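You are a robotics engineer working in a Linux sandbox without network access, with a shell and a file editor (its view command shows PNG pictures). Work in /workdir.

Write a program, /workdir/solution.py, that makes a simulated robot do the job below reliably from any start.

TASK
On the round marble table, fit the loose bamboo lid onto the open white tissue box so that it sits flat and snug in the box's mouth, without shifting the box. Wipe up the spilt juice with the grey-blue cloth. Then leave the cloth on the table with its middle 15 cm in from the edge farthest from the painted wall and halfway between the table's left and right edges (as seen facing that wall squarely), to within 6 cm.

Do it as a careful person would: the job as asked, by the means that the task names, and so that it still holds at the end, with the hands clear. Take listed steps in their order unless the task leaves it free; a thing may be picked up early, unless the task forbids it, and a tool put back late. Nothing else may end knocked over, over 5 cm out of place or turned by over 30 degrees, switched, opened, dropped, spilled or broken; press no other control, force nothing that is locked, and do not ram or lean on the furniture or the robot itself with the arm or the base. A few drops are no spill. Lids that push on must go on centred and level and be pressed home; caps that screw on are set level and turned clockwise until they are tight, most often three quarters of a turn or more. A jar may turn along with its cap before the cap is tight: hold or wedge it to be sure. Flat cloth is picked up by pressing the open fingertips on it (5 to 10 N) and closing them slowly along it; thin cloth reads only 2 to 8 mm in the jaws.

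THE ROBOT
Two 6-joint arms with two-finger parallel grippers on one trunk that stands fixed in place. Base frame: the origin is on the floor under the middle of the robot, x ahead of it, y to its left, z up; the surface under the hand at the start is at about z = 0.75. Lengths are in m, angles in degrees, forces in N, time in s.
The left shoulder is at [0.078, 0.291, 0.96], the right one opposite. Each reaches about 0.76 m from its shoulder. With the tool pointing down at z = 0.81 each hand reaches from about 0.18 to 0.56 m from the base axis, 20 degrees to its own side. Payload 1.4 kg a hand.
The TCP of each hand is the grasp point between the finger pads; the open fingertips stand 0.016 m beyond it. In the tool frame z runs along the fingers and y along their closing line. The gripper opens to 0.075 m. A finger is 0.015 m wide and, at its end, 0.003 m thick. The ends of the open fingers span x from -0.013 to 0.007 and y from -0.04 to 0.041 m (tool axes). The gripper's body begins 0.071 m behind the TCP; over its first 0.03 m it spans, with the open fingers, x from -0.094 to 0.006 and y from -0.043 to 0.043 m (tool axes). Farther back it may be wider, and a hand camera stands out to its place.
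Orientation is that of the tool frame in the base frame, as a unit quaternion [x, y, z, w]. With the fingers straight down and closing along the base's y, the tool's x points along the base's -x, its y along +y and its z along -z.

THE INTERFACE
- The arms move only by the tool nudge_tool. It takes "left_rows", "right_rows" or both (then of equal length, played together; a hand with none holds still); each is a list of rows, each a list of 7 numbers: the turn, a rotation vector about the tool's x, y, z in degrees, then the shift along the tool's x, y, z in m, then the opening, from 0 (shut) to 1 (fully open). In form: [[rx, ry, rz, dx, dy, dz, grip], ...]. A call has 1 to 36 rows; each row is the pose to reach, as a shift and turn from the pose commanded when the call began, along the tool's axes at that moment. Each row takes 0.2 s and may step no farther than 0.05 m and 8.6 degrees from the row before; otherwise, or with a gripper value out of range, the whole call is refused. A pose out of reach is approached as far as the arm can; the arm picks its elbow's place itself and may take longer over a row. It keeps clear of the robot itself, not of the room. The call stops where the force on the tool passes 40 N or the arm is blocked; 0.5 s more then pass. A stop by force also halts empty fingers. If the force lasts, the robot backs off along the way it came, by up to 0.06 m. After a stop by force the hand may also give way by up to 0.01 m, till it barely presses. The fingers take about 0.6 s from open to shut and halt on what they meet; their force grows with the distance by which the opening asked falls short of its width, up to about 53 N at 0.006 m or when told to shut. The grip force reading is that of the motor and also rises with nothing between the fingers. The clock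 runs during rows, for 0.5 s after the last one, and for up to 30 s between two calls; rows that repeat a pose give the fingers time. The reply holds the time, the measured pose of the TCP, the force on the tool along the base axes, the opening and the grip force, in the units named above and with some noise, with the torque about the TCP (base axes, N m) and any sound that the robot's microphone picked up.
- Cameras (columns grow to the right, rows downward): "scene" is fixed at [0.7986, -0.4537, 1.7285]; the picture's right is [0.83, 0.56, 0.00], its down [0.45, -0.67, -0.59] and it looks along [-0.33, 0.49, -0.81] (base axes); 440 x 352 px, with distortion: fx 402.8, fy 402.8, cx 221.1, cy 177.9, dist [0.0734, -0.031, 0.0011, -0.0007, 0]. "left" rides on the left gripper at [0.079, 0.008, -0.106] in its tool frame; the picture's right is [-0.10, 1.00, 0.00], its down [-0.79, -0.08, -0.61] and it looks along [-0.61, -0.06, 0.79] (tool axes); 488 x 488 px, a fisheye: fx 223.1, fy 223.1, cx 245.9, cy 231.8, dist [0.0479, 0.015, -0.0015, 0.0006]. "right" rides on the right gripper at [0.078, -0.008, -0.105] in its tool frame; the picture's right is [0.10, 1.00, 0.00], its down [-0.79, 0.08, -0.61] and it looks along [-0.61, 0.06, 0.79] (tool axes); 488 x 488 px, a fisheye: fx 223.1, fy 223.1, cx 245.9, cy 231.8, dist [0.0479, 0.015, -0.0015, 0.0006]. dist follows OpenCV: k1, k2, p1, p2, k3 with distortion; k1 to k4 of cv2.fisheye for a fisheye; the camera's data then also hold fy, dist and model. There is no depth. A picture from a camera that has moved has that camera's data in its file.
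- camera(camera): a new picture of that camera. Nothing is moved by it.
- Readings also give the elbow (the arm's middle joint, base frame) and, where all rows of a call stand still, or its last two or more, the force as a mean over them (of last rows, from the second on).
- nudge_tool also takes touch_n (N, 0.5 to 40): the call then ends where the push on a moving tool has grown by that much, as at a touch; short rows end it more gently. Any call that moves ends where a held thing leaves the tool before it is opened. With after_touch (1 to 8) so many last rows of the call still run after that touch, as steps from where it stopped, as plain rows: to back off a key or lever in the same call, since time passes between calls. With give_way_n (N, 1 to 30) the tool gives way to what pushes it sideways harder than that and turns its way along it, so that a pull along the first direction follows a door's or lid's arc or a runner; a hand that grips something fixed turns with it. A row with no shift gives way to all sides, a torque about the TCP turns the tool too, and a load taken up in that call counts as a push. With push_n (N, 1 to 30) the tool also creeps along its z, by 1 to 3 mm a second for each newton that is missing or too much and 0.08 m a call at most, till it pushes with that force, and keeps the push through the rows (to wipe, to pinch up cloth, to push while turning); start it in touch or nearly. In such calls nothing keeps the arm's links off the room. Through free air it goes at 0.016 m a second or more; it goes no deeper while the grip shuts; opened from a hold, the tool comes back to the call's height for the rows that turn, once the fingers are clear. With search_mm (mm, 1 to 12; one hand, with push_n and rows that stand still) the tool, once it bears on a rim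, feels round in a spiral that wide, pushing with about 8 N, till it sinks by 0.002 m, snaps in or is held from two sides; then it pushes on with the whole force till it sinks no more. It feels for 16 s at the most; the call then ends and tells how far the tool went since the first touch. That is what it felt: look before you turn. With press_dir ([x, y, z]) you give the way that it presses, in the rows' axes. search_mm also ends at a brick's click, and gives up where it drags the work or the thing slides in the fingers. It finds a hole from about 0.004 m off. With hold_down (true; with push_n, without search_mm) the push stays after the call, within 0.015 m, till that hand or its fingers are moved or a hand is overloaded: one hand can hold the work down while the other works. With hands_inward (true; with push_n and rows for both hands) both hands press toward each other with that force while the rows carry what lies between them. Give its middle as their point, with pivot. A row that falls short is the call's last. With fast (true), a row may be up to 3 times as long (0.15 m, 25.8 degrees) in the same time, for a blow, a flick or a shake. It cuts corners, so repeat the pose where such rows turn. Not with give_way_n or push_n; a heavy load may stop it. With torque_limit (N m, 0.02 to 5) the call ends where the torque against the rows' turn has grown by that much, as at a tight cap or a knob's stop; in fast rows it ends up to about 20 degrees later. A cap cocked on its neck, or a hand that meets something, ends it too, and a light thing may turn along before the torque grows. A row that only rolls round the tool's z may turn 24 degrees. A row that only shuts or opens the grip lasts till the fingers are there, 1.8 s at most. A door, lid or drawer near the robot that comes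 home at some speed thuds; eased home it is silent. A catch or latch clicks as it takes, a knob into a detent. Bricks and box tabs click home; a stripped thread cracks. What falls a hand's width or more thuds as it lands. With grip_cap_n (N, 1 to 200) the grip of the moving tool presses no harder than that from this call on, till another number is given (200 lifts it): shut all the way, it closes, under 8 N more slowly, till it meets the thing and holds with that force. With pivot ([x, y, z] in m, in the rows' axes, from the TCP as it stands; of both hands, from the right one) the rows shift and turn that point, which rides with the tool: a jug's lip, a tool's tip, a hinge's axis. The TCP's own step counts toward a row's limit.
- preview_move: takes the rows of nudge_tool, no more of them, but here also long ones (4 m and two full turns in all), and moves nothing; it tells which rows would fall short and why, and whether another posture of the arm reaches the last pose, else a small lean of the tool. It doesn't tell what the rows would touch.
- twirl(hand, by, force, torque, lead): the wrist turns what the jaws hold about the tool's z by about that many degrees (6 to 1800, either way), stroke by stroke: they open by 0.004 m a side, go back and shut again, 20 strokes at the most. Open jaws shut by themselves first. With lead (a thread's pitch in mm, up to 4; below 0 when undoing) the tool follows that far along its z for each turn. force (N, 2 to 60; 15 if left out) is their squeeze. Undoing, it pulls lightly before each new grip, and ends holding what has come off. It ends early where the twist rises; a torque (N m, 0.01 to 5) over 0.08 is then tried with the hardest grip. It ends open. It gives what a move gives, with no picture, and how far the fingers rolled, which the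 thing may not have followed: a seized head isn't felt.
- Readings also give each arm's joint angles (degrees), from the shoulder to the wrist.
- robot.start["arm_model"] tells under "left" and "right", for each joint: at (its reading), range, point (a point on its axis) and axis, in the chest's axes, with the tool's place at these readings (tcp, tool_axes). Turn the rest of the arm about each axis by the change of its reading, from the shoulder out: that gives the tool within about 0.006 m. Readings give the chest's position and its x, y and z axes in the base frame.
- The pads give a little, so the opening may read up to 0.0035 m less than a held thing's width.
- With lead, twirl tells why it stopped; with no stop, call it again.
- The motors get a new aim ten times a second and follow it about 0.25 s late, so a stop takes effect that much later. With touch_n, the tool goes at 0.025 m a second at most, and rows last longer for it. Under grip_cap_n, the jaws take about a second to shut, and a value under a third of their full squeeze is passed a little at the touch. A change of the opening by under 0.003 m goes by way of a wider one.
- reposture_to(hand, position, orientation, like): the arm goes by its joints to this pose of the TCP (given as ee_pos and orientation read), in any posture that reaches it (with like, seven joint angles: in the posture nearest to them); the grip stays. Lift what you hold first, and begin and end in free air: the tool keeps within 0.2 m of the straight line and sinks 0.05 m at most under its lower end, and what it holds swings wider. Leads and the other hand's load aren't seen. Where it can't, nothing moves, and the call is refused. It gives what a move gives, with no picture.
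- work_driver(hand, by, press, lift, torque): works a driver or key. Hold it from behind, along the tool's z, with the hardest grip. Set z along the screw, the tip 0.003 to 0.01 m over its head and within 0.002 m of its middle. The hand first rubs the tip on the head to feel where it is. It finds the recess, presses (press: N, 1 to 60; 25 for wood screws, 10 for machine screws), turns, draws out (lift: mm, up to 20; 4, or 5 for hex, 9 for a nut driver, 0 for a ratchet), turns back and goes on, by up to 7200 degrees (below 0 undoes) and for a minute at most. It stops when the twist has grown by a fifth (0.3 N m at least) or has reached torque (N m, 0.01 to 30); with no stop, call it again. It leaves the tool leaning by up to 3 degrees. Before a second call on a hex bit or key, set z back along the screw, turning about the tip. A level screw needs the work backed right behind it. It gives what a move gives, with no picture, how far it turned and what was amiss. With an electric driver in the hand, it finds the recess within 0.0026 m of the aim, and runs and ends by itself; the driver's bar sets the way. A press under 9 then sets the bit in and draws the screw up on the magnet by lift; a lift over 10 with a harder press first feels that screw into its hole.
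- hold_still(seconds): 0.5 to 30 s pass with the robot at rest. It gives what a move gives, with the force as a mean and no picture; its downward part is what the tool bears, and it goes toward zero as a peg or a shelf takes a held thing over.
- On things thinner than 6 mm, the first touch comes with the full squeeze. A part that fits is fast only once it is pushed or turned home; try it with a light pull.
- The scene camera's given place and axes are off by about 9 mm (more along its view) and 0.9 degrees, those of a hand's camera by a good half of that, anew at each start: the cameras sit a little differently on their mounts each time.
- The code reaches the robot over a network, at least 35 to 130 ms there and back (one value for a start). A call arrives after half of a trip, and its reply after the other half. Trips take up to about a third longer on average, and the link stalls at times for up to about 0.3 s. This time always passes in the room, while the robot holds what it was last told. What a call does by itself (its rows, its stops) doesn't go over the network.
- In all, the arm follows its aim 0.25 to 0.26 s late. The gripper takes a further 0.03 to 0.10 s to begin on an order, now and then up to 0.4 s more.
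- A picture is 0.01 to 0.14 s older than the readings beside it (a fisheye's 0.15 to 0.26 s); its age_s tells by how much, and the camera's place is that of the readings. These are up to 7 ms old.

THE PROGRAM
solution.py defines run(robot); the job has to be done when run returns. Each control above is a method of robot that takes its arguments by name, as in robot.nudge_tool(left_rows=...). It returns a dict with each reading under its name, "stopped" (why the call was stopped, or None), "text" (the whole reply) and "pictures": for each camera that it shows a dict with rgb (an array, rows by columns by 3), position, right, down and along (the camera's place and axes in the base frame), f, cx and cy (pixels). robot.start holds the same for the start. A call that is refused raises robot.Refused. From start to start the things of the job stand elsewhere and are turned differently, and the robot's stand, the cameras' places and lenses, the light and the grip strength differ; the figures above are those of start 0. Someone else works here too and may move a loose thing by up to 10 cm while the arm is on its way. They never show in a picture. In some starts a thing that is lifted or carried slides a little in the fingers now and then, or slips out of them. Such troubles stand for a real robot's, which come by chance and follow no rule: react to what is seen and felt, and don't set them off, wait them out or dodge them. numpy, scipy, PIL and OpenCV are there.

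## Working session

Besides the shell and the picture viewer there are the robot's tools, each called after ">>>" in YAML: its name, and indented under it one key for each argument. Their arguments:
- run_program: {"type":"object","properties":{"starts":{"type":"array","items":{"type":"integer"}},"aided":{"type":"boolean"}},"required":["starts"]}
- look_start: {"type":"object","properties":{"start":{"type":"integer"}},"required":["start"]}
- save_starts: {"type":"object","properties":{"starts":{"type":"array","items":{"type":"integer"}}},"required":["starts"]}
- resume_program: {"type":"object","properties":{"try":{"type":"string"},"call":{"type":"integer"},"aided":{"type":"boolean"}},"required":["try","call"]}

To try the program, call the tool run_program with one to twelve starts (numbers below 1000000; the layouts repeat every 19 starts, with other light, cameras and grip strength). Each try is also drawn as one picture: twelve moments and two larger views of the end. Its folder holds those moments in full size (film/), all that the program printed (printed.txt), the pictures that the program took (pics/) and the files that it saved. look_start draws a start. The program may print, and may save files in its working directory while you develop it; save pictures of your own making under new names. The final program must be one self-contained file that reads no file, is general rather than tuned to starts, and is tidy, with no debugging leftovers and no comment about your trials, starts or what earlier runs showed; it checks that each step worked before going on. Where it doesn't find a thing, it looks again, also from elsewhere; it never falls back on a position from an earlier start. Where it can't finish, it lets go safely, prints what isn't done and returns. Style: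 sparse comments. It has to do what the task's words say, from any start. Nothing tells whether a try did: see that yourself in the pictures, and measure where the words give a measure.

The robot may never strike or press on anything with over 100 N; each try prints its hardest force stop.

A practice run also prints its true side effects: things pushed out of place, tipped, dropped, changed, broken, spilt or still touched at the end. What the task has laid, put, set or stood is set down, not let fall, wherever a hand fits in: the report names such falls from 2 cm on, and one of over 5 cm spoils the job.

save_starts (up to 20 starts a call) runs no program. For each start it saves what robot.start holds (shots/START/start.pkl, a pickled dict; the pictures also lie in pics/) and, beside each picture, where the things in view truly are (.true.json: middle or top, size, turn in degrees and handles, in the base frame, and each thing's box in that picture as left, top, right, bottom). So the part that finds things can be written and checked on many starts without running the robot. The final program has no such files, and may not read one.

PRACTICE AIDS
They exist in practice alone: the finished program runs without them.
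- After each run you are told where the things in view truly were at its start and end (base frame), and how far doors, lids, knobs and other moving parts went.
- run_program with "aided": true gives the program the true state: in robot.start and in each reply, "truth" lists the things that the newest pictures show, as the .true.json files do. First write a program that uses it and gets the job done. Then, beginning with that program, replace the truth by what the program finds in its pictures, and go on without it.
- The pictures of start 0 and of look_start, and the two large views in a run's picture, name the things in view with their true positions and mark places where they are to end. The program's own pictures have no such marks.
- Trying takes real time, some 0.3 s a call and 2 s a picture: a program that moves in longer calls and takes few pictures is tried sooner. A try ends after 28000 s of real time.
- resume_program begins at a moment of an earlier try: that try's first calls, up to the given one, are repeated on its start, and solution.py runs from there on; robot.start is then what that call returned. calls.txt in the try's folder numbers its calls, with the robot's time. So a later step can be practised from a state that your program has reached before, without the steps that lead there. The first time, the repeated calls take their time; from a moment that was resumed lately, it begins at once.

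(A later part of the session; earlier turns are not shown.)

```bash
cd /workdir; cat src/job.py
```

```text
class Workplace:
    """The arms, the fixed camera, and where the table and the box are."""

    def __init__(self, robot):
        self.robot = robot
        self.left, self.right = Arm(robot, "left"), Arm(robot, "right")
        self.scene_fix = np.eye(4)
        self.centre = self.radius = self.box = None

    def scene(self):
        return View(self.robot.camera(camera="scene")["pictures"]["scene"]).moved(self.scene_fix)

    def search(self, what, find, arms):
        """Look with the fixed camera, again with the arms out of the way, then from several places with the hands."""
        def views():
            yield self.scene()
            for arm in arms:
                arm.park()
            yield self.scene()
            for arm in arms:
                for spot in arm.lookouts():
                    arm.travel(spot)
                    yield arm.look()
                arm.park()

        for view in views():
            found = find(view)
            if found is not None:
                return found
        raise GiveUp(f"{what} wasn't found")

    def find_table(self):
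        self.centre, self.radius = self.search("the table", find_table, (self.right, self.left))


class Watch:
    """The right hand's camera at rest beside the box. Its views are placed so that they show the box at work.box."""

    def __init__(self, work):
        self.work, self.arm = work, work.right
        self.reference = self.fix = None
        self.rim_felt = False

    def set_up(self):
        def spot(view):
            T, share = find_box(view, np.r_[work.centre[:2], RIM_Z], work.radius - 0.04, yaws_about(0))
            return T if share > 0.55 else None

        work, arm = self.work, self.arm
        for _ in range(3):
            T = work.search("the box", spot, (arm,))
            work.box = facing_like(level([*T[:2, 3], RIM_Z], heading(T)), work.left.bearing(T))
            for distance, least in ((0.33, 0.42), (0.24, 0.55), (0.24, 0.55)):
                arm.travel(self.viewpoint(distance), grip=0)
                arm.settle()
                before = work.box
                if not self.measure(least):
                    break
                if distance < 0.3 and apart(before, work.box)[0] < 0.03 and self.look() is not None:
                    return
            arm.park()
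        raise GiveUp("the box couldn't be made out from the hand")

    def viewpoint(self, distance):
        """Beside the box's far half and pointing past its end, to leave room for the other hand."""
        options = itertools.product(range(5), range(5), (0, -1, 1, -2))
        for farther, flatter, aside in sorted(options, key=lambda o: o[0] + 0.8 * o[1] + 3 * abs(o[2])):
            around = np.radians(-68 + 15 * aside)
            eye = np.r_[(distance + 0.02 * farther) * np.array([np.cos(around), np.sin(around)]), 0.16]
            R = tool_axes(around + np.radians(160), np.radians(35 + 5 * flatter))
            T = self.work.box @ pose(eye - R @ HAND_CAMERA, R)
            if self.arm.reaches(T):
                return T
        raise GiveUp("the box is out of reach")

    def measure(self, least):
        work, view = self.work, self.arm.look()
        for radius, spread in ((0.12, 0.14), (0.18, 0.7)):
            seen, share = find_box(view, work.box[:3, 3], radius, yaws_about(heading(work.box), spread))
            if share > least:
                hand = self.arm.pose[:3, 3]
                upright = rot(UP * heading(seen)) @ seen[:3, :3].T
                work.box = level([*(hand + upright @ (seen[:3, 3] - hand))[:2], RIM_Z], heading(seen))
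                self.fix = work.box @ np.linalg.inv(seen)
                self.reference, self.rim_felt = view.moved(self.fix), False
                return True
        return False

    def look(self):
        """A new view, or None if the camera has moved too much."""
        return steadied(self.arm.look().moved(self.fix), self.reference, self.work.box[:3, 3])

    def lid(self, guess, view=None):
        view = view or self.look()
        if view is None:
            return None
        seen, share = follow_lid(view, guess)
        if share < 0.62:
            seen, share = find_lid(view, guess[:3, 3], 0.08, yaws_about(heading(guess), 0.35), (-0.02, 0, 0.02))
        return facing_like(seen, heading(guess)) if share > 0.55 else None

    def box_stayed(self, view, lid):
        cover = lid_outline(lid)
        then, now = (track(v.without(cover), filled_box_edges, self.work.box, (6, 4, 3, 2), flat=True)
                     for v in (self.reference, view))
        return now[1] > 0.65 * then[1] and apart(now[0], then[0])[0] < 0.003

    def feel_rim(self, lid):
        """The lid lying across the rim shows its plane better than its own faint edges do. Gives the correction."""
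        rim = lid @ pose(-UP * LID["height"])
        fix = level([*rim[:2, 3], RIM_Z], heading(rim)) @ np.linalg.inv(rim)
        if abs(rim[2, 3] - RIM_Z) > 0.008 or apart(fix, np.eye(4))[1] > 0.05:
            return np.eye(4)
        view, box = self.reference.moved(fix), fix @ self.work.box
        sight = box[:3, 3] - view.p
        box = level(view.p + sight * (RIM_Z - view.p[2]) / sight[2], heading(box))
        self.work.box = track(view, box_edges, box, (5, 4, 3, 2), flat=True)[0]
        self.reference, self.fix, self.rim_felt = view, fix @ self.fix, True
        return fix

    def is_seated(self, lid):
        """With its plug on the rim, one corner or more would stand by the lid's whole height over it."""
        if lid is None or not self.rim_felt:
            return False
        sunk = RIM_Z + LID["height"] - lid_corners(lid)[:, 2]
        return 0.0021 < sunk.min() and sunk.max() < 0.009 and apart(lid, self.work.box)[0] < 0.01


class LidJob:
    def __init__(self, work):
        self.work, self.arm, self.watch = work, work.left, Watch(work)
        self.good_grip = self.picked_at = self.run_up = None

    def do(self):
        """Gives a view from beside the box, in the frame of the seated lid."""
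        work, arm = self.work, self.arm
        self.watch.set_up()
        for _ in range(8):
            held = self.pick(work.search("the lid", self.spot, (arm,)))
            if held is not None and self.seat(held):
                arm.move(shifted(arm.aim, UP * 0.045), step=0.008)
            self.let_go()
            view = self.watch.look()
            if view is None:
                self.watch.set_up()
                continue
            lid, share = follow_lid(view, shifted(work.box, UP * LID["plate"]))
            if share > 0.6 and self.watch.is_seated(lid):
                return view.moved(np.linalg.inv(lid))
        raise GiveUp("the lid wouldn't go into the mouth")

    def spot(self, view):
        """The lid on the table or, once it has been lifted, on or against the box; else None."""
        work = self.work
        near = np.r_[work.centre[:2], TABLE_Z + LID["height"]]
        side = self.watch.look() if self.picked_at is not None else None
        if side is not None:
            T, share = find_lid(side, work.box[:3, 3], 0.18, yaws_about(0), (0.012, -0.02, -0.045), (0.03, 0.4))
            if share > 0.65 and not lies_on_table(T):
                return T
        T, share = find_lid(view, near, work.radius, yaws_about(0))
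        if share < 0.8:
            box, box_share = find_box(view, work.box[:3, 3], 0.1, yaws_about(heading(work.box), 0.14))
            if box_share > 0.5:
                T, share = find_lid(view.without(box_outline(box)), near, work.radius, yaws_about(0))
        return level([*T[:2, 3], near[2]], heading(T)) if share > 0.6 else None

    def plan_grip(self, lid):
        """One finger in the slot, one at a long edge. Gives the lid's pose, facing as gripped, and the tool's in it."""
        arm, box, options = self.arm, self.work.box, []
        for half, side, lean in itertools.product((0, 1), (-1, 1), (30, 35, 40, 45)):
            T = lid @ level([0, 0, 0], half * np.pi)
            grip = pose([-0.035, side * 0.04, 0.004], tool_axes(0, np.radians(lean)))
            room = clearance(T @ grip, box) if T[2, 3] < RIM_Z - 0.01 else 1.0
            if room > 0.003 and np.cos(heading(T) - arm.bearing(T)) > -0.3:
                options.append((lean + 4 * side + 1500 * max(0.0, 0.025 - room), T, grip))
        options.sort(key=lambda option: option[0])
        for spare in (0.012, 0.0, -0.012):
            for _, T, grip in options:
                over_box = shifted(box @ grip, [spare, 0, 0])
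                if arm.reaches(T @ grip, over_box, shifted(over_box, UP * 0.065)):
                    return T, grip
        raise GiveUp("the lid can't be reached where it lies")

    def pick(self, lid):
        """Lift the lid; gives its pose in the tool's frame, or None."""
        arm = self.arm
        for _ in range(4):
            lid, grip = self.plan_grip(lid)
            above = max(TABLE_Z + 0.14, lid[2, 3] + 0.075)
            arm.rise(above)
            arm.travel(at_height(lid @ grip, above), grip=1.0)
            view = arm.look()
            seen, share = follow_lid(view, lid)
            if share < 0.7:
                seen, share = find_lid(view, lid[:3, 3], 0.18, yaws_about(heading(lid)))
            if share < 0.55:
                return None
            seen = facing_like(seen, heading(lid))
            far, turned = apart(seen, lid)
            on_table = lies_on_table(seen)
            lid = level([*seen[:2, 3], TABLE_Z + LID["height"]], heading(seen)) if on_table else seen
            if far > 0.04 or turned > 0.25:
                continue
            if not on_table and self.good_grip is not None:
                grip = at_height(grip, self.good_grip[2, 3] + 0.001)
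            seen = self.straddle(seen, grip, on_table)
            if seen is not None:
                break
        else:
            return None
        held = self.in_hand(np.linalg.inv(arm.pose) @ seen) if self.close() else None
        if held is None:
            arm.move(grip=1.0, rest=3)
            return None
        if on_table:
            self.good_grip, self.picked_at = np.linalg.inv(held), arm.pose
        lifted = arm.rise(RIM_Z + 0.08, step=0.02)
        return self.in_hand(held) if lifted and arm.holds(0.02) else None

    def straddle(self, seen, grip, on_table):
        """Lower the open fingers round the strip beside the slot; gives the lid as then seen, or None."""
        arm = self.arm
        for height in (0.04, 0.0) if on_table else (0.04, 0.02, 0.0, 0.0):
            target = shifted(seen @ grip, UP * height)
            if height < 0.04:
                target = moved_as(arm.aim, arm.pose, target)
            if on_table:
                target = at_height(target, TABLE_Z + 0.019 + height)
            if not arm.go(target, step=0.012):
                return None
            if on_table and height == 0:
                arm.touch_down()
            before = seen
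            seen, share = follow_lid(arm.look(), seen)
            if share < 0.55 or apart(seen, before)[0] > 0.02:
                return None
        miss = (np.linalg.inv(seen) @ arm.pose - grip)[:3, 3]
        return seen if miss[2] < (0.011 if on_table else 0.005) and abs(miss[0]) < 0.02 and abs(miss[1]) < 0.012 else None

    def close(self):
        strip = (LID["width"] - LID["gap"]) / 2
        return self.arm.move(grip=0, rest=5) and abs(self.arm.opening - strip) < 0.005

    def in_hand(self, guess):
        arm = self.arm
        seen, share = follow_lid(arm.look(), arm.pose @ guess)
        return np.linalg.inv(arm.pose) @ seen if share > 0.5 else None

    def seat(self, held):
        """Lay the lid askew on the rim to learn its plane, then lower it into the mouth. Ends with loose fingers."""
        work, arm, watch = self.work, self.arm, self.watch
        lid = self.bring_over(held)
        askew = -0.17 * np.sign(np.linalg.inv(held)[1, 3])
        aim, bias = arm.aim, np.zeros(3)
        for _ in range(7):
            felt = watch.rim_felt
            goal = shifted(work.box, bias) if felt else work.box @ level([0, 0, 0], askew)
            lid = self.line_up(lid, aim, goal, 0.0011 if felt else 0.004)
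            if lid is None:
                return False
            aim = arm.aim
            arm.move(shifted(aim, UP * (RIM_Z + 0.009 - lid[2, 3])), step=0.004)
            arm.move(grip=0.83, rest=4)
            lying = watch.lid(at_height(lid, RIM_Z + 0.011))
            if lying is None or apart(lying, lid)[0] > 0.012:
                return False
            if watch.is_seated(lying):
                return True
            if felt:
                # The side that stays high rests on the rim, so the mouth lies the other way.
                downhill = lying[:3, 2] * [1, 1, 0]
                downhill /= max(np.linalg.norm(downhill), 0.01)
                bias += downhill * max(0.0, (lying - goal)[:3, 3] @ downhill + 0.002)
            else:
                lid = watch.feel_rim(lying) @ lid
            if not self.close():
                arm.move(grip=0.83, rest=3)
                return False
            arm.move(shifted(arm.aim, UP * 0.03), step=0.008)
        return False

    def bring_over(self, held):
        """Carry the lid to well over the box, which is measured anew if it has been moved; gives the lid's pose."""
        work, arm, watch = self.work, self.arm, self.watch
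        for _ in range(3):
            guess = shifted(work.box, UP * 0.07)
            arm.travel(guess @ np.linalg.inv(held), step=0.025)
            if not arm.holds(0.02):
                return None
            view = watch.look()
            lid = view and watch.lid(guess, view)
            if lid is not None and watch.box_stayed(view, lid):
                self.run_up = arm.run_up(shifted(work.box, UP * 0.02) @ np.linalg.inv(held))
                return lid
            arm.park()
            watch.set_up()
        return None

    def line_up(self, lid, aim, goal, slack):
        """From a command and where it put the lid, bring that just over a goal; gives its pose, or None."""
        def miss():
            return np.abs(lid_corners(lid) - lid_corners(at_height(goal, lid[2, 3])))

        arm = self.arm
        for _ in range(12):
            if lid is None:
                break
            spare = 1.5 * max(0.0, miss()[:, 2].max() - 0.002) + 0.004 * (lid[2, 3] > RIM_Z + 0.05)
            guess = at_height(goal, RIM_Z + min(0.021 + spare, 0.055))
            if not arm.come_down(guess @ np.linalg.inv(lid) @ aim, self.run_up):
                break
            lid, aim = self.watch.lid(guess) if arm.holds(0.02) else None, arm.aim
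            if lid is not None and lid[2, 3] < RIM_Z + 0.03:
                if (miss() / [1, 1, 1.5]).max() < slack:
                    return lid
                slack += 0.0002
        return None

    def let_go(self):
        """Lay the lid back where it was picked up, if it is still held, and withdraw."""
        arm = self.arm
        if arm.holds(0.02) and self.picked_at is not None:
            arm.rise(RIM_Z + 0.08)
            arm.travel(at_height(self.picked_at, RIM_Z + 0.08))
            arm.go(shifted(self.picked_at, UP * 0.01), step=0.015)
            arm.touch_down()
        if arm.grip == 0:
            arm.move(grip=0.83, rest=3)
        arm.park()


class ClothJob:
    def __init__(self, work):
        self.work, self.arm = work, work.right
        self.goal = self.spill = None

    def survey(self, side_view):
        """With the lid's place known from the hands, true up the fixed camera; then find the wall and the spill."""
        def closed_box(view):
            T, share = find_lid(view, top, 0.12, yaws_about(heading(work.box), 0.3))
            return (view, T) if share > 0.55 else None

        def wall(view):
            found = closed_box(view)
            return found and find_wall(view, side_view.moved(found[1]), work.centre, work.radius)

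        def spill(view):
            lid = closed_box(view)
            view = view.without(box_outline(lid[1])) if lid else view
            found = patches(view, juice_like, work.centre, work.radius - 0.015)
            return found[0] if found and len(found[0]) > 40 else None

        work = self.work
        arms, top = (work.right, work.left), work.box[:3, 3] + UP * LID["plate"]
        self.arm.park()
        view, lid = work.search("the closed box", closed_box, arms)
        if not view.fisheye:
            work.scene_fix = turn_about(view.p, np.cross(unit(lid[:3, 3] - view.p), unit(top - view.p)))
        work.find_table()
        self.goal = work.centre - (work.radius - CLOTH_INSET) * work.search("the painted wall", wall, arms)
        self.spill = work.search("the spill", spill, arms)

    def spot(self):
        work = self.work
        return work.search("the cloth", lambda view: find_cloth(view, work.centre, work.radius + 0.03), (self.arm,))

    def axes_for(self, cloth):
        spots = (cloth, self.spill.mean(0), self.goal)
        for lean, yaw in itertools.product((0.0, 0.25, 0.5), (0.3, -0.2, 0.8, -0.7)):
            poses = [pose([*p[:2], z], tool_axes(yaw, lean)) for p in spots for z in (TABLE_Z + 0.02, TABLE_Z + 0.15)]
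            if min(clearance(T, self.work.box) for T in poses) > 0.02 and self.arm.reaches(*poses):
                return tool_axes(yaw, lean)
        raise GiveUp("the cloth can't be reached where it lies")

    def take(self):
        """Pinch the cloth at its middle and raise it a little."""
        arm, cloth = self.arm, None
        for attempt in range(8):
            if cloth is None:
                arm.move(grip=1.0, rest=2)
                arm.park()
                cloth = self.spot()
            R = self.axes_for(cloth)
            arm.rise(TABLE_Z + 0.15)
            for height in (0.15, 0.075):
                arm.travel(pose([*cloth[:2], TABLE_Z + height], R), grip=1.0)
                before, cloth = cloth, find_cloth(arm.look(), cloth, 0.25)
                if cloth is None or np.linalg.norm(cloth - before) > 0.04:
                    break
            else:
                arm.move(pose([*cloth[:2], TABLE_Z + 0.025], R), step=0.012)
                arm.press(0.018 + 0.001 * attempt)
                for grip in (0.8, 0.6, 0.4, 0.2, 0):
                    arm.move(grip=grip, rest=1 + 2 * (grip == 0))
                arm.move(shifted(arm.aim, UP * 0.035), step=0.01)
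                if arm.holds(0.0015):
                    return
                cloth = None
        raise GiveUp("the cloth couldn't be picked up")

    def slide(self, *spots, lift=0.045, step=0.02):
        """Carry the cloth so low that it stays spread; tells whether it is still held."""
        arm = self.arm
        z = arm.aim[2, 3] if lift is None else TABLE_Z + lift
        made = arm.move(at_height(arm.aim, z), *(pose([*p[:2], z], arm.aim[:3, :3]) for p in spots), step=step)
        return made and arm.holds(0.0015)

    def wipe(self):
        arm, juice, rounds = self.arm, self.spill, 0
        for _ in range(10):
            if not arm.holds(0.0015):
                self.take()
            middle = juice.mean(0)
            if not self.slide(middle, lift=0.06):
                continue
            arm.press(0.018)
            if not self.slide(*self.strokes(juice), middle, lift=None, step=0.015):
                continue
            aside = self.spill.mean(0) + 0.2 * rot(UP * 0.7) @ unit(self.work.centre - self.spill.mean(0))
            if not self.slide(aside, lift=None):
                continue
            rounds += 1
            left_over = self.juice_left()
            if left_over is not None and not len(left_over) and rounds > 1:
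                return
            juice = self.spill if left_over is None else np.r_[self.spill, left_over]
        raise GiveUp("juice is left on the table")

    def strokes(self, juice):
        """To and fro over the juice, keeping the fingers on the table."""
        work, middle = self.work, juice.mean(0)
        half = np.linalg.norm(juice - middle, axis=1).max()
        along = self.arm.aim[:3, 1] * [1, 1, 0]
        across = np.cross(UP, along)
        lanes = np.linspace(-1, 1, 2 + int(half / 0.02)) * 0.8 * half
        for k, lane in enumerate(lanes):
            for end in (-1, 1)[::1 - 2 * (k % 2)]:
                out = middle + lane * across + end * (half + 0.025) * along - work.centre
                yield work.centre + out * min(1.0, (work.radius - 0.04) / np.linalg.norm(out))

    def juice_left(self):
        """The places round the spill that still show juice, or None if no camera sees the bare table there."""
        work, middle = self.work, self.spill.mean(0)
        half = np.linalg.norm(self.spill - middle, axis=1).max()
        for look in (work.scene, self.arm.look):
            view = look()
            t, seen, P = view.flatten(level(middle, 0), half, CELL)
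            shown = seen & ((stony(t) + juice_like(t) > 0.4) | (t[..., 2] > 0.2))
            if shown[np.linalg.norm(P - middle, axis=-1) < half].mean() > 0.9:
                found = [p for p in patches(view, juice_like, middle, half + 0.06)
                         if len(p) > 1 and np.linalg.norm(p - work.centre, axis=1).max() < work.radius - 0.015]
                return np.concatenate(found) if found else np.zeros((0, 3))
        return None

    def leave(self):
        """Gives how far the cloth ends from its place."""
        offset = np.zeros(3)
        for attempt in range(5):
            if not self.arm.holds(0.0015):
                self.take()
            carried = self.slide(self.goal + offset)
            self.let_go()
            miss = (self.goal - self.spot()) * [1, 1, 0]
            if np.linalg.norm(miss) < (0.03 if attempt < 3 else 0.045):
                return np.linalg.norm(miss)
            if carried:
                offset += 0.5 * miss * min(1.0, 0.05 / np.linalg.norm(miss))
        raise GiveUp("the cloth doesn't lie at its place")

    def let_go(self):
        arm = self.arm
        if arm.holds(0.0015):
            arm.press(0.011)
        arm.move(grip=1.0, rest=4)
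        arm.park()


def run(robot):
    work = Workplace(robot)
    lid, cloth = LidJob(work), ClothJob(work)
    to_do = ["fit the lid", "wipe up the juice", "leave the cloth at its place"]
    try:
        work.find_table()
        side_view = lid.do()
        to_do.pop(0)
        cloth.survey(side_view)
        cloth.wipe()
        to_do.pop(0)
        miss = cloth.leave()
        print(f"Done: the lid is seated, the juice is gone and the cloth lies {100 * miss:.1f} cm from its place.")
    except (GiveUp, robot.Refused) as reason:
        print(f"Stopped, as {reason}. Not done: {'; '.join(to_do)}.")
        lid.let_go()
        cloth.let_go()
```

```bash
cd /workdir; cat src/dbg.py; cat tmp/c.py; cat tmp/lib.py; cat tmp/summ.py; cat runs/017_start3/log.txt | head -120; ls runs/017_start3 runs/017_start3/pics | head -80
```

```text
import builtins
_LOG = open('log.txt', 'w')
def print(*a):
    builtins.print(*a, file=_LOG, flush=True)
    if a and str(a[0]).startswith(('Done', 'Stopped')): builtins.print(*a)
np.set_printoptions(precision=4, suppress=True, linewidth=200)
SHOW = ['bamboo lid', 'tissue box']
def desc(T):
    return '%s yaw %.2f tilt %s' % ((T[:3, 3] * 1000).round(1), np.degrees(heading(T)), np.degrees(T[:2, 2]).round(2))
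def fmt(x):
    if isinstance(x, np.ndarray):
        return desc(x) if x.shape == (4, 4) else str(x.round(4)) if x.size < 7 else 'n=%d %s' % (len(x), x.mean(0).round(3))
    if isinstance(x, (tuple, list)): return '(' + ', '.join(fmt(y) for y in x) + ')'
    if isinstance(x, float): return '%.3f' % x
    if isinstance(x, View): return 'view'
    return str(x)
def _log(owner, name):
    f = getattr(owner, name) if owner else globals()[name]
    def g(*a, **k):
        r = f(*a, **k)
        if owner is Watch and name == 'lid' and r is not None: print('    REL', desc(np.linalg.inv(a[0].work.box) @ r))
        elif owner is Watch and name == 'is_seated' and a[1] is not None: print('    SEATED', r, ((lid_corners(a[1])[:, 2] - RIM_Z) * 1000).round(1), desc(np.linalg.inv(a[0].work.box) @ a[1]))
        elif owner is Watch and name == 'feel_rim': print('    FELT', a[0].rim_felt, 'lid', desc(a[1]), 'box', desc(np.linalg.inv(r) @ a[0].work.box))
        else: print('   ', name, fmt(r))
        return r
    setattr(owner, name, g) if owner else globals().__setitem__(name, g)
for _n in 'find_box find_lid follow_lid find_table find_cloth find_wall'.split(): _log(None, _n)
for _c, _ns in ((Watch, 'viewpoint lid box_stayed feel_rim is_seated'), (LidJob, 'spot plan_grip pick straddle seat'), (ClothJob, 'take juice_left')):
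    for _n in _ns.split(): _log(_c, _n)
class Spy:
    def __init__(self, robot): self.r, self.n = robot, 0
    def __getattr__(self, name):
        f = getattr(self.r, name)
        if name not in ('nudge_tool', 'camera', 'reposture_to', 'hold_still'): return f
        def g(**k):
            r = f(**k); self.n += 1
            if name == 'camera':
                print('#%d look' % self.n, k['camera'], *['%s %s y%s t%s %s' % (t['name'][:5], t['centre'], t.get('yaw'), t.get('tilt'), t.get('foot_top_z', t.get('top_z'))) for t in r.get('truth', []) if t['name'] in SHOW])
            else:
                s = k.get('hand') or ('left' if 'left_rows' in k else 'right')
                extra = [l for l in r['text'].split('\n') if not l.startswith(('left_', 'right_', 'chest', 'time', 'stops so far')) and 'joints allow' not in l and l.strip()]
                print('#%d t%.0f' % (self.n, r['time']), name[0], s[0], np.array(r[s + '_ee_pos']), 'F', r.get(s + '_mean force', r[s + '_contact_force']), 'op', r[s + '_opening'], r['stopped'] or '', ' | '.join(extra)[:300])
            return r
        return g
_survey = ClothJob.survey
def survey(self, v):
    SHOW[:] = ['microfibre cloth']; _survey(self, v); w = self.work; print('    SURVEY box', desc(w.box), 'centre', w.centre, w.radius, 'goal', self.goal, 'spill', fmt(self.spill))
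ClothJob.survey = survey
_run = run
def run(robot):
    _run(Spy(robot))
    print('END')
exec(open('tmp/lib.py').read())
import re
def nums(s): return [float(x) for x in re.findall(r'-?\d+\.?\d*',s)]
ims=[]
for d in sorted(glob.glob(f'runs/{sys.argv[1]}_start*'))[:12]:
    L=open(d+'/log.txt').read().split('\n')
    looks=[(i,l) for i,l in enumerate(L) if ' look ' in l]
    pics=sorted(glob.glob(d+'/pics/*.png'))[3:]
    k=[f for (i,l),f in zip(looks,pics) if 'juice_left' in L[i+1]]
    if not k: continue
    v0=View(loadpic(d+'/pics/000_scene.png')); c,r=find_table(v0); m=patches(v0,juice_like,c,r-.015)[0].mean(0)
    for f in [d+'/pics/000_scene.png',k[0],k[-1]]:
        v=View(loadpic(f)); t,seen,P=v.flatten(level(m,0),.11,.0011)
        a=sample(v.soft,v.project(P))[:,:,::-1]; a=np.uint8(np.clip(a/np.median(a,(0,1))*190,0,255))
        if 'pics/000' in f: ims.append(a); continue
        if f==k[-1]: ims.append(a)
        ims.append(cv2.applyColorMap(np.uint8(np.clip((t[...,0]+t[...,1]+.1)/.4,0,1)*255),cv2.COLORMAP_TURBO))
grid(ims,8)
for _f in ['src/base.py','src/cam.py','src/track.py','src/find.py','src/arm.py','src/job.py','tmp/util.py']: exec(open(_f).read())
_vi=View.__init__
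def _init(self,p): _vi(self,p); self.rgb=p['rgb']
View.__init__=_init
def fitpts(v,model,T): return v.project(carry(T,model(carry(np.linalg.inv(T),v.p))[:,:3]))
import re,sys,glob,numpy as np
sys.path.insert(0,'tmp')
exec(open('tmp/util.py').read())
def nums(s): return [float(x) for x in re.findall(r'-?\d+\.?\d*',s)]
for d in sorted(glob.glob(f'runs/{sys.argv[1]}_start*'),key=lambda d:int(d.split('start')[1])):
    n=int(d.split('start')[1]); f=glob.glob(d+'/**/log.txt',recursive=True)
    if not f: print(d,'no log'); continue
    L=open(f[0]).read(); c=np.array(truth(n%19)['round marble table']['top'][:2]); g=c-0.179
    cnt=lambda p:len(re.findall(p,L))
    print(n,'picks',cnt(r'\n    pick \['),'/',cnt(r'\n    pick '),'strNone',cnt('straddle None'),'setup',cnt('viewpoint'),'REL',cnt('REL'),'seatF',cnt('SEATED False'),'felt',cnt('FELT True'),'/',cnt('FELT'),'take',cnt('    take'),'juice',re.findall(r'juice_left (\S+)',L),'stops',cnt('stopped in'),'oor',cnt('out of reach'))
    m=re.findall(r'SEATED True (\[.*?\]) (\[.*?\]) yaw (\S+)',L)
    if m: print('     seated',*m[-1], ' felt', [(round(nums(a)[2]-845,1),nums(a)[4:6]) for a in re.findall(r'FELT \w+ lid (.*?) box',L)])
    m=re.search(r'SURVEY box (\[.*?\]).*centre (\[.*?\]) (\S+) goal (\[.*?\])',L)
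    if m:
        b=np.array(nums(m[1])[:2])/1000-truth(n%19)['tissue box']['centre'][:2]; ce=np.array(nums(m[2])[:2])-c; ge=np.array(nums(m[4])[:2])-g
        w=nums(re.findall(r'find_wall (.*)',L)[-1])
        s=f'     boxerr {(b*1000).round()} centre {(ce*1000).round()} r {float(m[3]):.3f} wall {np.degrees(np.arctan2(w[1],w[0])):.0f} goalerr {(ge*1000).round()} rel {((ge-ce)*1000).round()}'
        cl=re.findall(r'look scene micro (\[.*?\]).*\n    find_cloth (\[.*?\])',L)
        for t,e in cl[-1:]:
            t=np.array(nums(t)[:2]); e=np.array(nums(e)[:2]); s+=f' | clothbias-centre {((e-t-ce)*1000).round()} true miss {np.linalg.norm(t-g)*1000:.0f}'
        print(s)
#1 look scene bambo [0.409, 0.209, 0.756] y35.0 t0 [0.75, 0.763] tissu [0.595, 0.043, 0.791] y-45.0 t0 [0.75, 0.832]
    find_table ([ 0.5386 -0.0334  0.75  ], 0.396)
#2 look scene bambo [0.409, 0.209, 0.756] y35.0 t0 [0.75, 0.763] tissu [0.595, 0.043, 0.791] y-45.0 t0 [0.75, 0.832]
    find_box ([603.7  44.6 832. ] yaw -45.44 tilt [-0.  0.], 0.808)
    viewpoint [ 558.7 -167.1  950.5] yaw -133.44 tilt [22.6  23.86]
#3 t6 n r [ 0.5544 -0.1668  0.9516] F [-6.9, 0.0, -1.2] op 0.0001  
#4 t7 n r [ 0.5544 -0.1668  0.9516] F [-5.9, -0.51, -1.34] op 0.0001  
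#5 look right bambo [0.409, 0.209, 0.756] y35.0 t0 [0.75, 0.763] tissu [0.595, 0.043, 0.791] y-45.0 t0 [0.75, 0.832]
    find_box ([593.7  41.1 828.2] yaw -42.98 tilt [-0.13 -0.04], 0.686)
    viewpoint [589.8 -88.3 950.5] yaw -130.98 tilt [21.55 24.81]
#6 t10 n r [ 0.5897 -0.0897  0.9548] F [-6.8, -1.9, -0.9] op 0.0001  
#7 t12 n r [ 0.5897 -0.0897  0.9548] F [-7.59, -2.59, -2.14] op 0.0001  
#8 look right bambo [0.409, 0.209, 0.756] y35.0 t0 [0.75, 0.763] tissu [0.595, 0.043, 0.791] y-45.0 t0 [0.75, 0.832]
    find_box ([595.6  42.3 828.2] yaw -42.07 tilt [0.25 0.13], 0.728)
#9 look right bambo [0.409, 0.209, 0.756] y35.0 t0 [0.75, 0.763] tissu [0.595, 0.043, 0.791] y-45.0 t0 [0.75, 0.832]
#10 look scene bambo [0.409, 0.209, 0.756] y35.0 t0 [0.75, 0.763] tissu [0.595, 0.043, 0.791] y-45.0 t0 [0.75, 0.832]
    find_lid ([423.9 209.8 763. ] yaw 32.69 tilt [-0.  0.], 0.685)
    find_box ([603.9  44.3 832. ] yaw -45.39 tilt [-0.  0.], 0.770)
    find_lid ([424.  209.7 763. ] yaw 32.75 tilt [-0.  0.], 0.949)
    spot [424.  209.7 763. ] yaw 32.75 tilt [0. 0.]
    plan_grip ([424.  209.7 763. ] yaw 32.75 tilt [0. 0.], [-35. -40.   4.] yaw 180.00 tilt [28.65  0.  ])
#11 t18 n l [0.4153 0.1548 0.8922] F [-0.4, -1.2, 1.7] op 0.0751  
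#12 look left bambo [0.409, 0.209, 0.756] y35.0 t0 [0.75, 0.763] tissu [0.595, 0.043, 0.791] y-45.0 t0 [0.75, 0.832]
    follow_lid ([407.  225.1 750.4] yaw 35.93 tilt [ 4.17 -1.08], 0.981)
#13 t21 n l [0.4029 0.1713 0.8116] F [-4.4, 2.0, 1.6] op 0.0751  
#14 look left bambo [0.409, 0.209, 0.756] y35.0 t0 [0.75, 0.763] tissu [0.595, 0.043, 0.791] y-45.0 t0 [0.75, 0.832]
    follow_lid ([410.4 223.6 749.6] yaw 36.01 tilt [ 4.17 -1.22], 0.961)
#15 t23 n l [0.407  0.1706 0.7729] F [-0.9, -0.2, 1.9] op 0.0751  
#16 t24 n l [0.4069 0.1712 0.7666] F [-0.3, 0.0, 1.4] op 0.0751  
#17 t25 n l [0.4075 0.1704 0.7619] F [-0.4, -0.4, 3.0] op 0.075  
#18 t26 n l [0.4075 0.1703 0.7617] F [-1.6, 0.3, 6.0] op 0.0749  
#19 t27 n l [0.4064 0.1708 0.7621] F [-0.4, -1.0, -1.9] op 0.0752  
#20 look left bambo [0.409, 0.209, 0.756] y35.0 t0 [0.75, 0.763] tissu [0.595, 0.043, 0.791] y-45.0 t0 [0.75, 0.832]
    follow_lid ([413.6 222.1 750.6] yaw 35.99 tilt [ 3.95 -1.17], 0.877)
    straddle [413.6 222.1 750.6] yaw 35.99 tilt [ 3.95 -1.17]
#21 t29 n l [0.4071 0.1701 0.7623] F [0.7, -0.86, -0.21] op 0.0462  
#22 look left bambo [0.407, 0.212, 0.757] y34.0 t0 [0.75, 0.763] tissu [0.595, 0.043, 0.791] y-45.0 t0 [0.75, 0.832]
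    follow_lid ([411.5 225.5 751.2] yaw 35.28 tilt [ 4.02 -1.19], 0.912)
#23 t32 n l [0.4023 0.1716 0.9028] F [-0.6, -0.6, -3.7] op 0.0462  
#24 look left bambo [0.401, 0.214, 0.896] y34.0 t2 [0.885, 0.908] tissu [0.595, 0.043, 0.791] y-45.0 t0 [0.75, 0.832]
    follow_lid ([406.3 227.2 892. ] yaw 35.44 tilt [ 6.14 -1.68], 0.685)
    pick [-26.1  41.5  28.4] yaw -178.88 tilt [-28.47  -0.31]
#25 t36 n l [0.5355 0.0371 0.9101] F [1.9, -2.2, -0.4] op 0.0462  
#26 look right bambo [0.581, 0.038, 0.909] y-43.0 t3 [0.895, 0.922] tissu [0.595, 0.043, 0.791] y-45.0 t0 [0.75, 0.832]
    follow_lid ([582.6  38.5 914.4] yaw -40.02 tilt [-2.99  0.44], 0.687)
    REL [ -7.4 -12.1  82.4] yaw 2.05 tilt [-2.52 -1.68]
    box_stayed True
#27 t38 n l [0.5431 0.0259 0.8994] F [-12.1, 6.4, -3.7] op 0.0462  
#28 t41 n l [0.5492 0.0342 0.8656] F [-0.5, -0.5, -0.4] op 0.0462  
#29 look right bambo [0.592, 0.041, 0.861] y-36.0 t1 [0.851, 0.87] tissu [0.595, 0.043, 0.791] y-45.0 t0 [0.75, 0.832]
    follow_lid ([594.6  42.5 866. ] yaw -33.47 tilt [-0.27  0.96], 0.889)
    REL [-1.1 -1.1 34. ] yaw 8.59 tilt [-0.85  0.53]
#30 t42 n l [0.5448 0.0265 0.8791] F [4.1, -2.5, -1.5] op 0.0462  
#31 t45 n l [0.5497 0.0321 0.8505] F [-2.6, 0.8, -0.9] op 0.0462  
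#32 look right bambo [0.592, 0.04, 0.845] y-34.0 t1 [0.836, 0.853] tissu [0.595, 0.043, 0.791] y-45.0 t0 [0.75, 0.832]
    follow_lid ([594.6  41.5 850. ] yaw -32.27 tilt [0.51 0.39], 0.952)
    REL [-0.5 -1.8 18. ] yaw 9.79 tilt [0.12 0.64]
#33 t46 n l [0.5511 0.032  0.8447] F [4.5, -2.7, 1.4] op 0.0462  
#34 t48 n l [0.5545 0.031  0.8452] F [1.44, -1.37, 0.88] op 0.0622  
#35 look right bambo [0.594, 0.04, 0.838] y-34.0 t0 [0.832, 0.845] tissu [0.595, 0.043, 0.791] y-45.0 t0 [0.75, 0.832]
    follow_lid ([596.8  41.6 843.4] yaw -32.07 tilt [-0.2  -0.19], 0.973)
    REL [ 1.  -0.3 11.4] yaw 10.00 tilt [-0.02 -0.27]
    SEATED False [11.  11.6 11.3 11.9] [ 1.  -0.3 11.4] yaw 10.00 tilt [-0.02 -0.27]
    FELT True lid [596.8  41.6 843.4] yaw -32.07 tilt [-0.2  -0.19] box [597.2  44.  830.4] yaw -42.03 tilt [-0.2  -0.19]
#36 t50 n l [0.5551 0.0314 0.8456] F [-3.15, 1.07, 0.34] op 0.0458  
#37 t52 n l [0.55   0.0348 0.8605] F [-3.3, 1.3, -2.6] op 0.0458  
#38 t53 n l [0.5458 0.034  0.8728] F [10.5, -5.4, -0.8] op 0.0458  
#39 t56 n l [0.5528 0.0412 0.8545] F [-1.0, -0.3, 0.9] op 0.0458  
#40 look right bambo [0.596, 0.044, 0.848] y-44.0 t2 [0.839, 0.857] tissu [0.595, 0.043, 0.791] y-45.0 t0 [0.75, 0.832]
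    follow_lid ([598.4  45.4 854.7] yaw -41.45 tilt [-0.49 -1.74], 0.893)
    REL [-0.   1.8 22.7] yaw 0.58 tilt [ 0.8  -1.62]
#41 t57 n l [0.5445 0.0354 0.8678] F [-5.1, 1.6, -4.6] op 0.0458  
#42 t60 n l [0.5516 0.0401 0.855 ] F [-1.5, 0.6, 0.1] op 0.0458  
#43 look right bambo [0.595, 0.042, 0.847] y-45.0 t0 [0.841, 0.854] tissu [0.595, 0.043, 0.791] y-45.0 t0 [0.75, 0.832]
    follow_lid ([597.4  43.6 854.1] yaw -42.17 tilt [ 0.11 -0.18], 0.949)
    REL [ 0.4 -0.2 22.1] yaw -0.14 tilt [ 0.2  -0.06]
#44 t61 n l [0.5515 0.0407 0.8431] F [0.1, -0.4, 0.5] op 0.0458  
#45 t63 n l [0.5536 0.0404 0.8436] F [-2.68, 0.93, 0.22] op 0.0622  
#46 look right bambo [0.594, 0.042, 0.834] y-45.0 t0 [0.828, 0.841] tissu [0.595, 0.043, 0.791] y-45.0 t0 [0.75, 0.832]
    follow_lid ([597.2  44.4 840.9] yaw -42.38 tilt [-0.01 -0.04], 0.986)
    REL [-0.2  0.2  8.9] yaw -0.35 tilt [ 0.01 -0.04]
    SEATED True [8.9 9.  8.8 8.9] [-0.2  0.2  8.9] yaw -0.35 tilt [ 0.01 -0.04]
    seat True
#47 t65 n l [0.5555 0.0408 0.8764] F [2.6, -1.2, -1.0] op 0.0622  
#48 t66 n l [0.5522 0.0419 0.9093] F [11.0, -6.6, 0.6] op 0.0622  
#49 t71 n l [0.2404 0.4191 1.0177] F [3.2, 2.0, 1.5] op 0.0622  
#50 look right bambo [0.594, 0.042, 0.834] y-45.0 t0 [0.828, 0.841] tissu [0.595, 0.043, 0.791] y-45.0 t0 [0.75, 0.832]
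    follow_lid ([597.4  44.3 840.7] yaw -42.28 tilt [ 0.06 -0.08], 0.981)
    SEATED True [8.9 8.9 8.5 8.5] [-0.1  0.3  8.7] yaw -0.25 tilt [ 0.1  -0.01]
#51 t74 n r [ 0.2433 -0.2183  1.0194] F [1.8, 1.9, 1.4] op 0.0001  
#52 look scene micro [0.303, -0.054, 0.757] yNone tNone 0.778
    find_lid ([603.2  46.2 840. ] yaw -45.69 tilt [-0.  0.], 0.913)
#53 look scene micro [0.303, -0.054, 0.757] yNone tNone 0.778
    find_table ([ 0.5314 -0.0362  0.75  ], 0.397)
#54 look scene micro [0.303, -0.054, 0.757] yNone tNone 0.778
    find_lid ([597.3  43.9 840. ] yaw -45.47 tilt [-0.  0.], 0.926)
    find_wall [0.7193 0.6947 0.    ]
#55 look scene micro [0.303, -0.054, 0.757] yNone tNone 0.778
    find_lid ([597.3  43.9 840. ] yaw -45.48 tilt [-0.  0.], 0.927)
    SURVEY box [597.2  44.  832. ] yaw -42.03 tilt [ 0. -0.] centre [ 0.5314 -0.0362  0.75  ] 0.39658666354235594 goal [ 0.354  -0.2075  0.75  ] spill n=682 [ 0.391 -0.28   0.75 ]
#56 t78 n r [ 0.2431 -0.219   1.0192] F [0.9, 0.71, 0.81] op 0.0749  
#57 t79 n r [ 0.2431 -0.2191  1.0192] F [0.72, 0.68, 0.94] op 0.0749  
#58 look scene micro [0.303, -0.054, 0.757] yNone tNone 0.778
    find_cloth [ 0.312  -0.0542  0.768 ]
#59 t82 n r [ 0.3105 -0.0563  0.9005] F [-3.1, -3.7, -1.1] op 0.0749  
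#60 look right micro [0.303, -0.054, 0.757] yNone tNone 0.778
    find_cloth [ 0.3    -0.0572  0.768 ]
#61 t83 n r [ 0.3031 -0.055   0.8291] F [0.4, -0.6, 1.5] op 0.0749  
#62 look right micro [0.303, -0.054, 0.757] yNone tNone 0.778
    find_cloth [ 0.2951 -0.0566  0.768 ]
#63 t85 n r [ 0.2993 -0.0561  0.779 ] F [-0.3, -1.8, 1.7] op 0.0749  
#64 t86 n r [ 0.2992 -0.0557  0.7741] F [-0.9, -1.7, 7.1] op 0.0749  
#65 t87 n r [ 0.2992 -0.0554  0.7735] F [-0.9, -2.1, 9.9] op 0.0749  
#66 t89 n r [ 0.2993 -0.0537  0.7733] F [0.2, -1.08, 9.02] op 0.0601  
#67 t90 n r [ 0.299  -0.0532  0.7733] F [-0.55, -1.82, 9.41] op 0.0446  
#68 t91 n r [ 0.2991 -0.0532  0.7732] F [-0.49, -1.17, 9.84] op 0.0301  
#69 t92 n r [ 0.2994 -0.0526  0.7779] F [-0.65, -1.04, 10.75] op 0.0159 stopped in row 2 (right hand): the held thing left the tool; the commanded pose is now the measured one stopped in row 2 (right hand): the held thing left the tool; the commanded pose is now the measured one
#70 t94 n r [ 0.2998 -0.0525  0.7776] F [1.69, 1.45, 2.1] op 0.0112  
#71 t95 n r [ 0.2979 -0.0554  0.8032] F [-0.3, 0.1, -2.4] op 0.0111  
    take None
runs/017_start3:
calls.txt
film
film.png
log.txt
pics
printed.txt
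solution.py

runs/017_start3/pics:
000_left.json
000_left.png
000_right.json
000_right.png
000_scene.json
000_scene.png
001_scene.json
001_scene.png
002_scene.json
002_scene.png
006_right.json
006_right.png
010_right.json
010_right.png
011_right.json
011_right.png
012_scene.json
012_scene.png
015_left.json
015_left.png
017_left.json
017_left.png
024_left.json
024_left.png
027_left.json
027_left.png
029_left.json
029_left.png
032_right.json
032_right.png
035_right.json
035_right.png
039_right.json
039_right.png
043_right.json
043_right.png
049_right.json
049_right.png
052_right.json
052_right.png
056_right.json
056_right.png
061_right.json
061_right.png
064_scene.json
064_scene.png
065_scene.json
065_scene.png
066_scene.json
066_scene.png
067_scene.json
067_scene.png
070_scene.json
070_scene.png
072_right.json
072_right.png
074_right.json
074_right.png
099_scene.json
099_scene.png
111_scene.json
111_scene.png
122_scene.json
122_scene.png
```

```bash
cd /workdir; sed -i 's/m=patches(v0,juice_like,c,r-.015)\[0\].mean(0)/m=c+[-.136,-.25,0]/' tmp/c.py; python tmp/c.py 017; cat tmp/util.py; sed -n 120,200p runs/017_start3/log.txt; cat runs/017_start3/printed.txt
```

```text
import json,glob,pickle,sys,os
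import numpy as np,cv2
np.set_printoptions(precision=4,suppress=True,linewidth=200)
def loadpic(f):
    d=json.load(open(f[:-4]+'.json')); d['rgb']=cv2.imread(f)[:,:,::-1].copy(); return d
def draw(v,sets,sc=2,crop=None,gamma=1):
    im=cv2.resize(v.rgb[:,:,::-1],None,fx=sc,fy=sc,interpolation=cv2.INTER_CUBIC)
    if gamma!=1: im=(255*(im/255.)**gamma).astype(np.uint8)
    im=np.ascontiguousarray(im)
    for uv,col in sets:
        for x,y in (np.asarray(uv)+0.5)*sc-0.5:
            if abs(x)<1e4 and abs(y)<1e4: cv2.circle(im,(int(round(x*4)),int(round(y*4))),3,col,-1,cv2.LINE_AA,2)
    if crop is not None:
        x0,y0,x1,y1=[max(0,int(c*sc)) for c in crop]; im=im[y0:y1,x0:x1]
    return im
def grid(ims,cols,out='tmp/g.png'):
    H=max(i.shape[0] for i in ims);W=max(i.shape[1] for i in ims)
    ims=[cv2.copyMakeBorder(i,0,H-i.shape[0],0,W-i.shape[1],0) for i in ims]
    while len(ims)%cols: ims.append(ims[0]*0)
    cv2.imwrite(out,np.vstack([np.hstack(ims[i:i+cols]) for i in range(0,len(ims),cols)]))
def truth(i):
    T={}
    for c in ['scene','left','right']:
        for t in json.load(open(f'shots/{i}/pics/000_{c}.true.json'))['things']: T[t['name']]=t
    m=T.get('mouth') or T.get('tissue stack'); c=m.get('top') or m['centre']
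    T.setdefault('tissue box',dict(centre=[c[0],c[1],0.791],yaw=m['yaw']))
    return T
def showfit(v,sc=2,crop=None,gamma=0.8):
    l=v.last; good=l['w']>0.1
    return draw(v,[(l['uv'][good],(0,255,0)),(l['uv'][~good],(0,0,255))],sc,crop,gamma)
def yawdeg(T): return np.degrees(np.arctan2(T[1,0],T[0,0]))
def desc(T): 
    return '%s yaw %.2f tilt %s'%(T[:3,3].round(4),yawdeg(T),np.degrees(T[:2,2]).round(2))

def err(T,t):
    return '(%4.0f %4.0f %5.1f)'%(*((T[:2,3]-t['centre'][:2])*1000),(np.degrees(heading(T))-t['yaw']+90)%180-90)
    take None
#72 t99 n r [ 0.3904 -0.2808  0.8083] F [-3.6, -1.0, 0.0] op 0.0111  
#73 t100 n r [ 0.3931 -0.2806  0.7919] F [-1.7, 1.0, 3.5] op 0.0111  
#74 t102 n r [ 0.3955 -0.2803  0.7822] F [-1.1, -0.3, 6.3] op 0.0111  
#75 t103 n r [ 0.3956 -0.2794  0.7794] F [-1.2, 0.9, 10.3] op 0.0111  
#76 t104 n r [ 0.3955 -0.2792  0.7784] F [-2.4, 0.3, 11.4] op 0.0112  
#77 t105 n r [ 0.3955 -0.279   0.778 ] F [-2.6, 0.7, 12.7] op 0.0112  
#78 t113 n r [ 0.424  -0.3302  0.7753] F [3.9, -3.5, 8.2] op 0.0111  
#79 t119 n r [ 0.3933 -0.2984  0.7759] F [-2.5, -4.9, 10.7] op 0.0111  
#80 t122 n r [ 0.367  -0.0986  0.7773] F [-1.5, -6.5, 10.9] op 0.0111  
#81 look scene micro [0.37, -0.097, 0.766] yNone tNone 0.81
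    juice_left []
#82 t125 n r [ 0.3901 -0.2811  0.8038] F [-2.1, 0.9, -1.3] op 0.0107  
#83 t127 n r [ 0.3947 -0.2805  0.7881] F [0.1, -0.1, 2.3] op 0.0107  
#84 t128 n r [ 0.3998 -0.281   0.7805] F [-1.6, 0.3, 6.0] op 0.0107  
#85 t130 n r [ 0.4011 -0.2805  0.7774] F [-1.3, 0.7, 9.1] op 0.0107  
#86 t131 n r [ 0.4012 -0.2804  0.7765] F [-2.4, -0.8, 10.1] op 0.0107  
#87 t138 n r [ 0.4242 -0.3304  0.7756] F [5.8, -4.1, 8.7] op 0.0108  
#88 t144 n r [ 0.3944 -0.2998  0.776 ] F [-3.4, -4.4, 11.7] op 0.0108  
#89 t147 n r [ 0.3682 -0.0983  0.7776] F [-1.7, -3.8, 11.9] op 0.0108  
#90 look scene micro [0.372, -0.097, 0.766] yNone tNone 0.81
    juice_left []
#91 t150 n r [ 0.3535 -0.2071  0.7898] F [3.7, 1.9, -0.9] op 0.0107  
#92 t151 n r [ 0.3557 -0.2067  0.7822] F [-0.7, 0.1, 3.6] op 0.0107  
#93 t153 n r [ 0.357  -0.207   0.7784] F [1.2, 0.8, 6.1] op 0.0107  
#94 t154 n r [ 0.3571 -0.2071  0.7774] F [-1.4, -0.5, 8.7] op 0.0107  
#95 t155 n r [ 0.3571 -0.207   0.7771] F [-1.9, -1.0, 9.1] op 0.0107  
#96 t157 n r [ 0.3591 -0.2151  0.7765] F [-1.49, -2.85, 8.98] op 0.0749  
#97 t159 n r [ 0.3549 -0.2102  0.9132] F [0.4, -1.5, -1.4] op 0.075  
#98 t159 r r [ 0.3552 -0.2107  0.913 ] F [1.1, -0.2, 0.2] op 0.075  
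#99 t161 n r [ 0.2395 -0.2207  1.0176] F [-0.2, -0.2, -1.9] op 0.075  
#100 look scene micro [0.355, -0.187, 0.768] yNone tNone 0.8
    find_cloth [ 0.3503 -0.1822  0.768 ]
Done: the lid is seated, the juice is gone and the cloth lies 2.6 cm from its place.
END
Done: the lid is seated, the juice is gone and the cloth lies 2.6 cm from its place.
```

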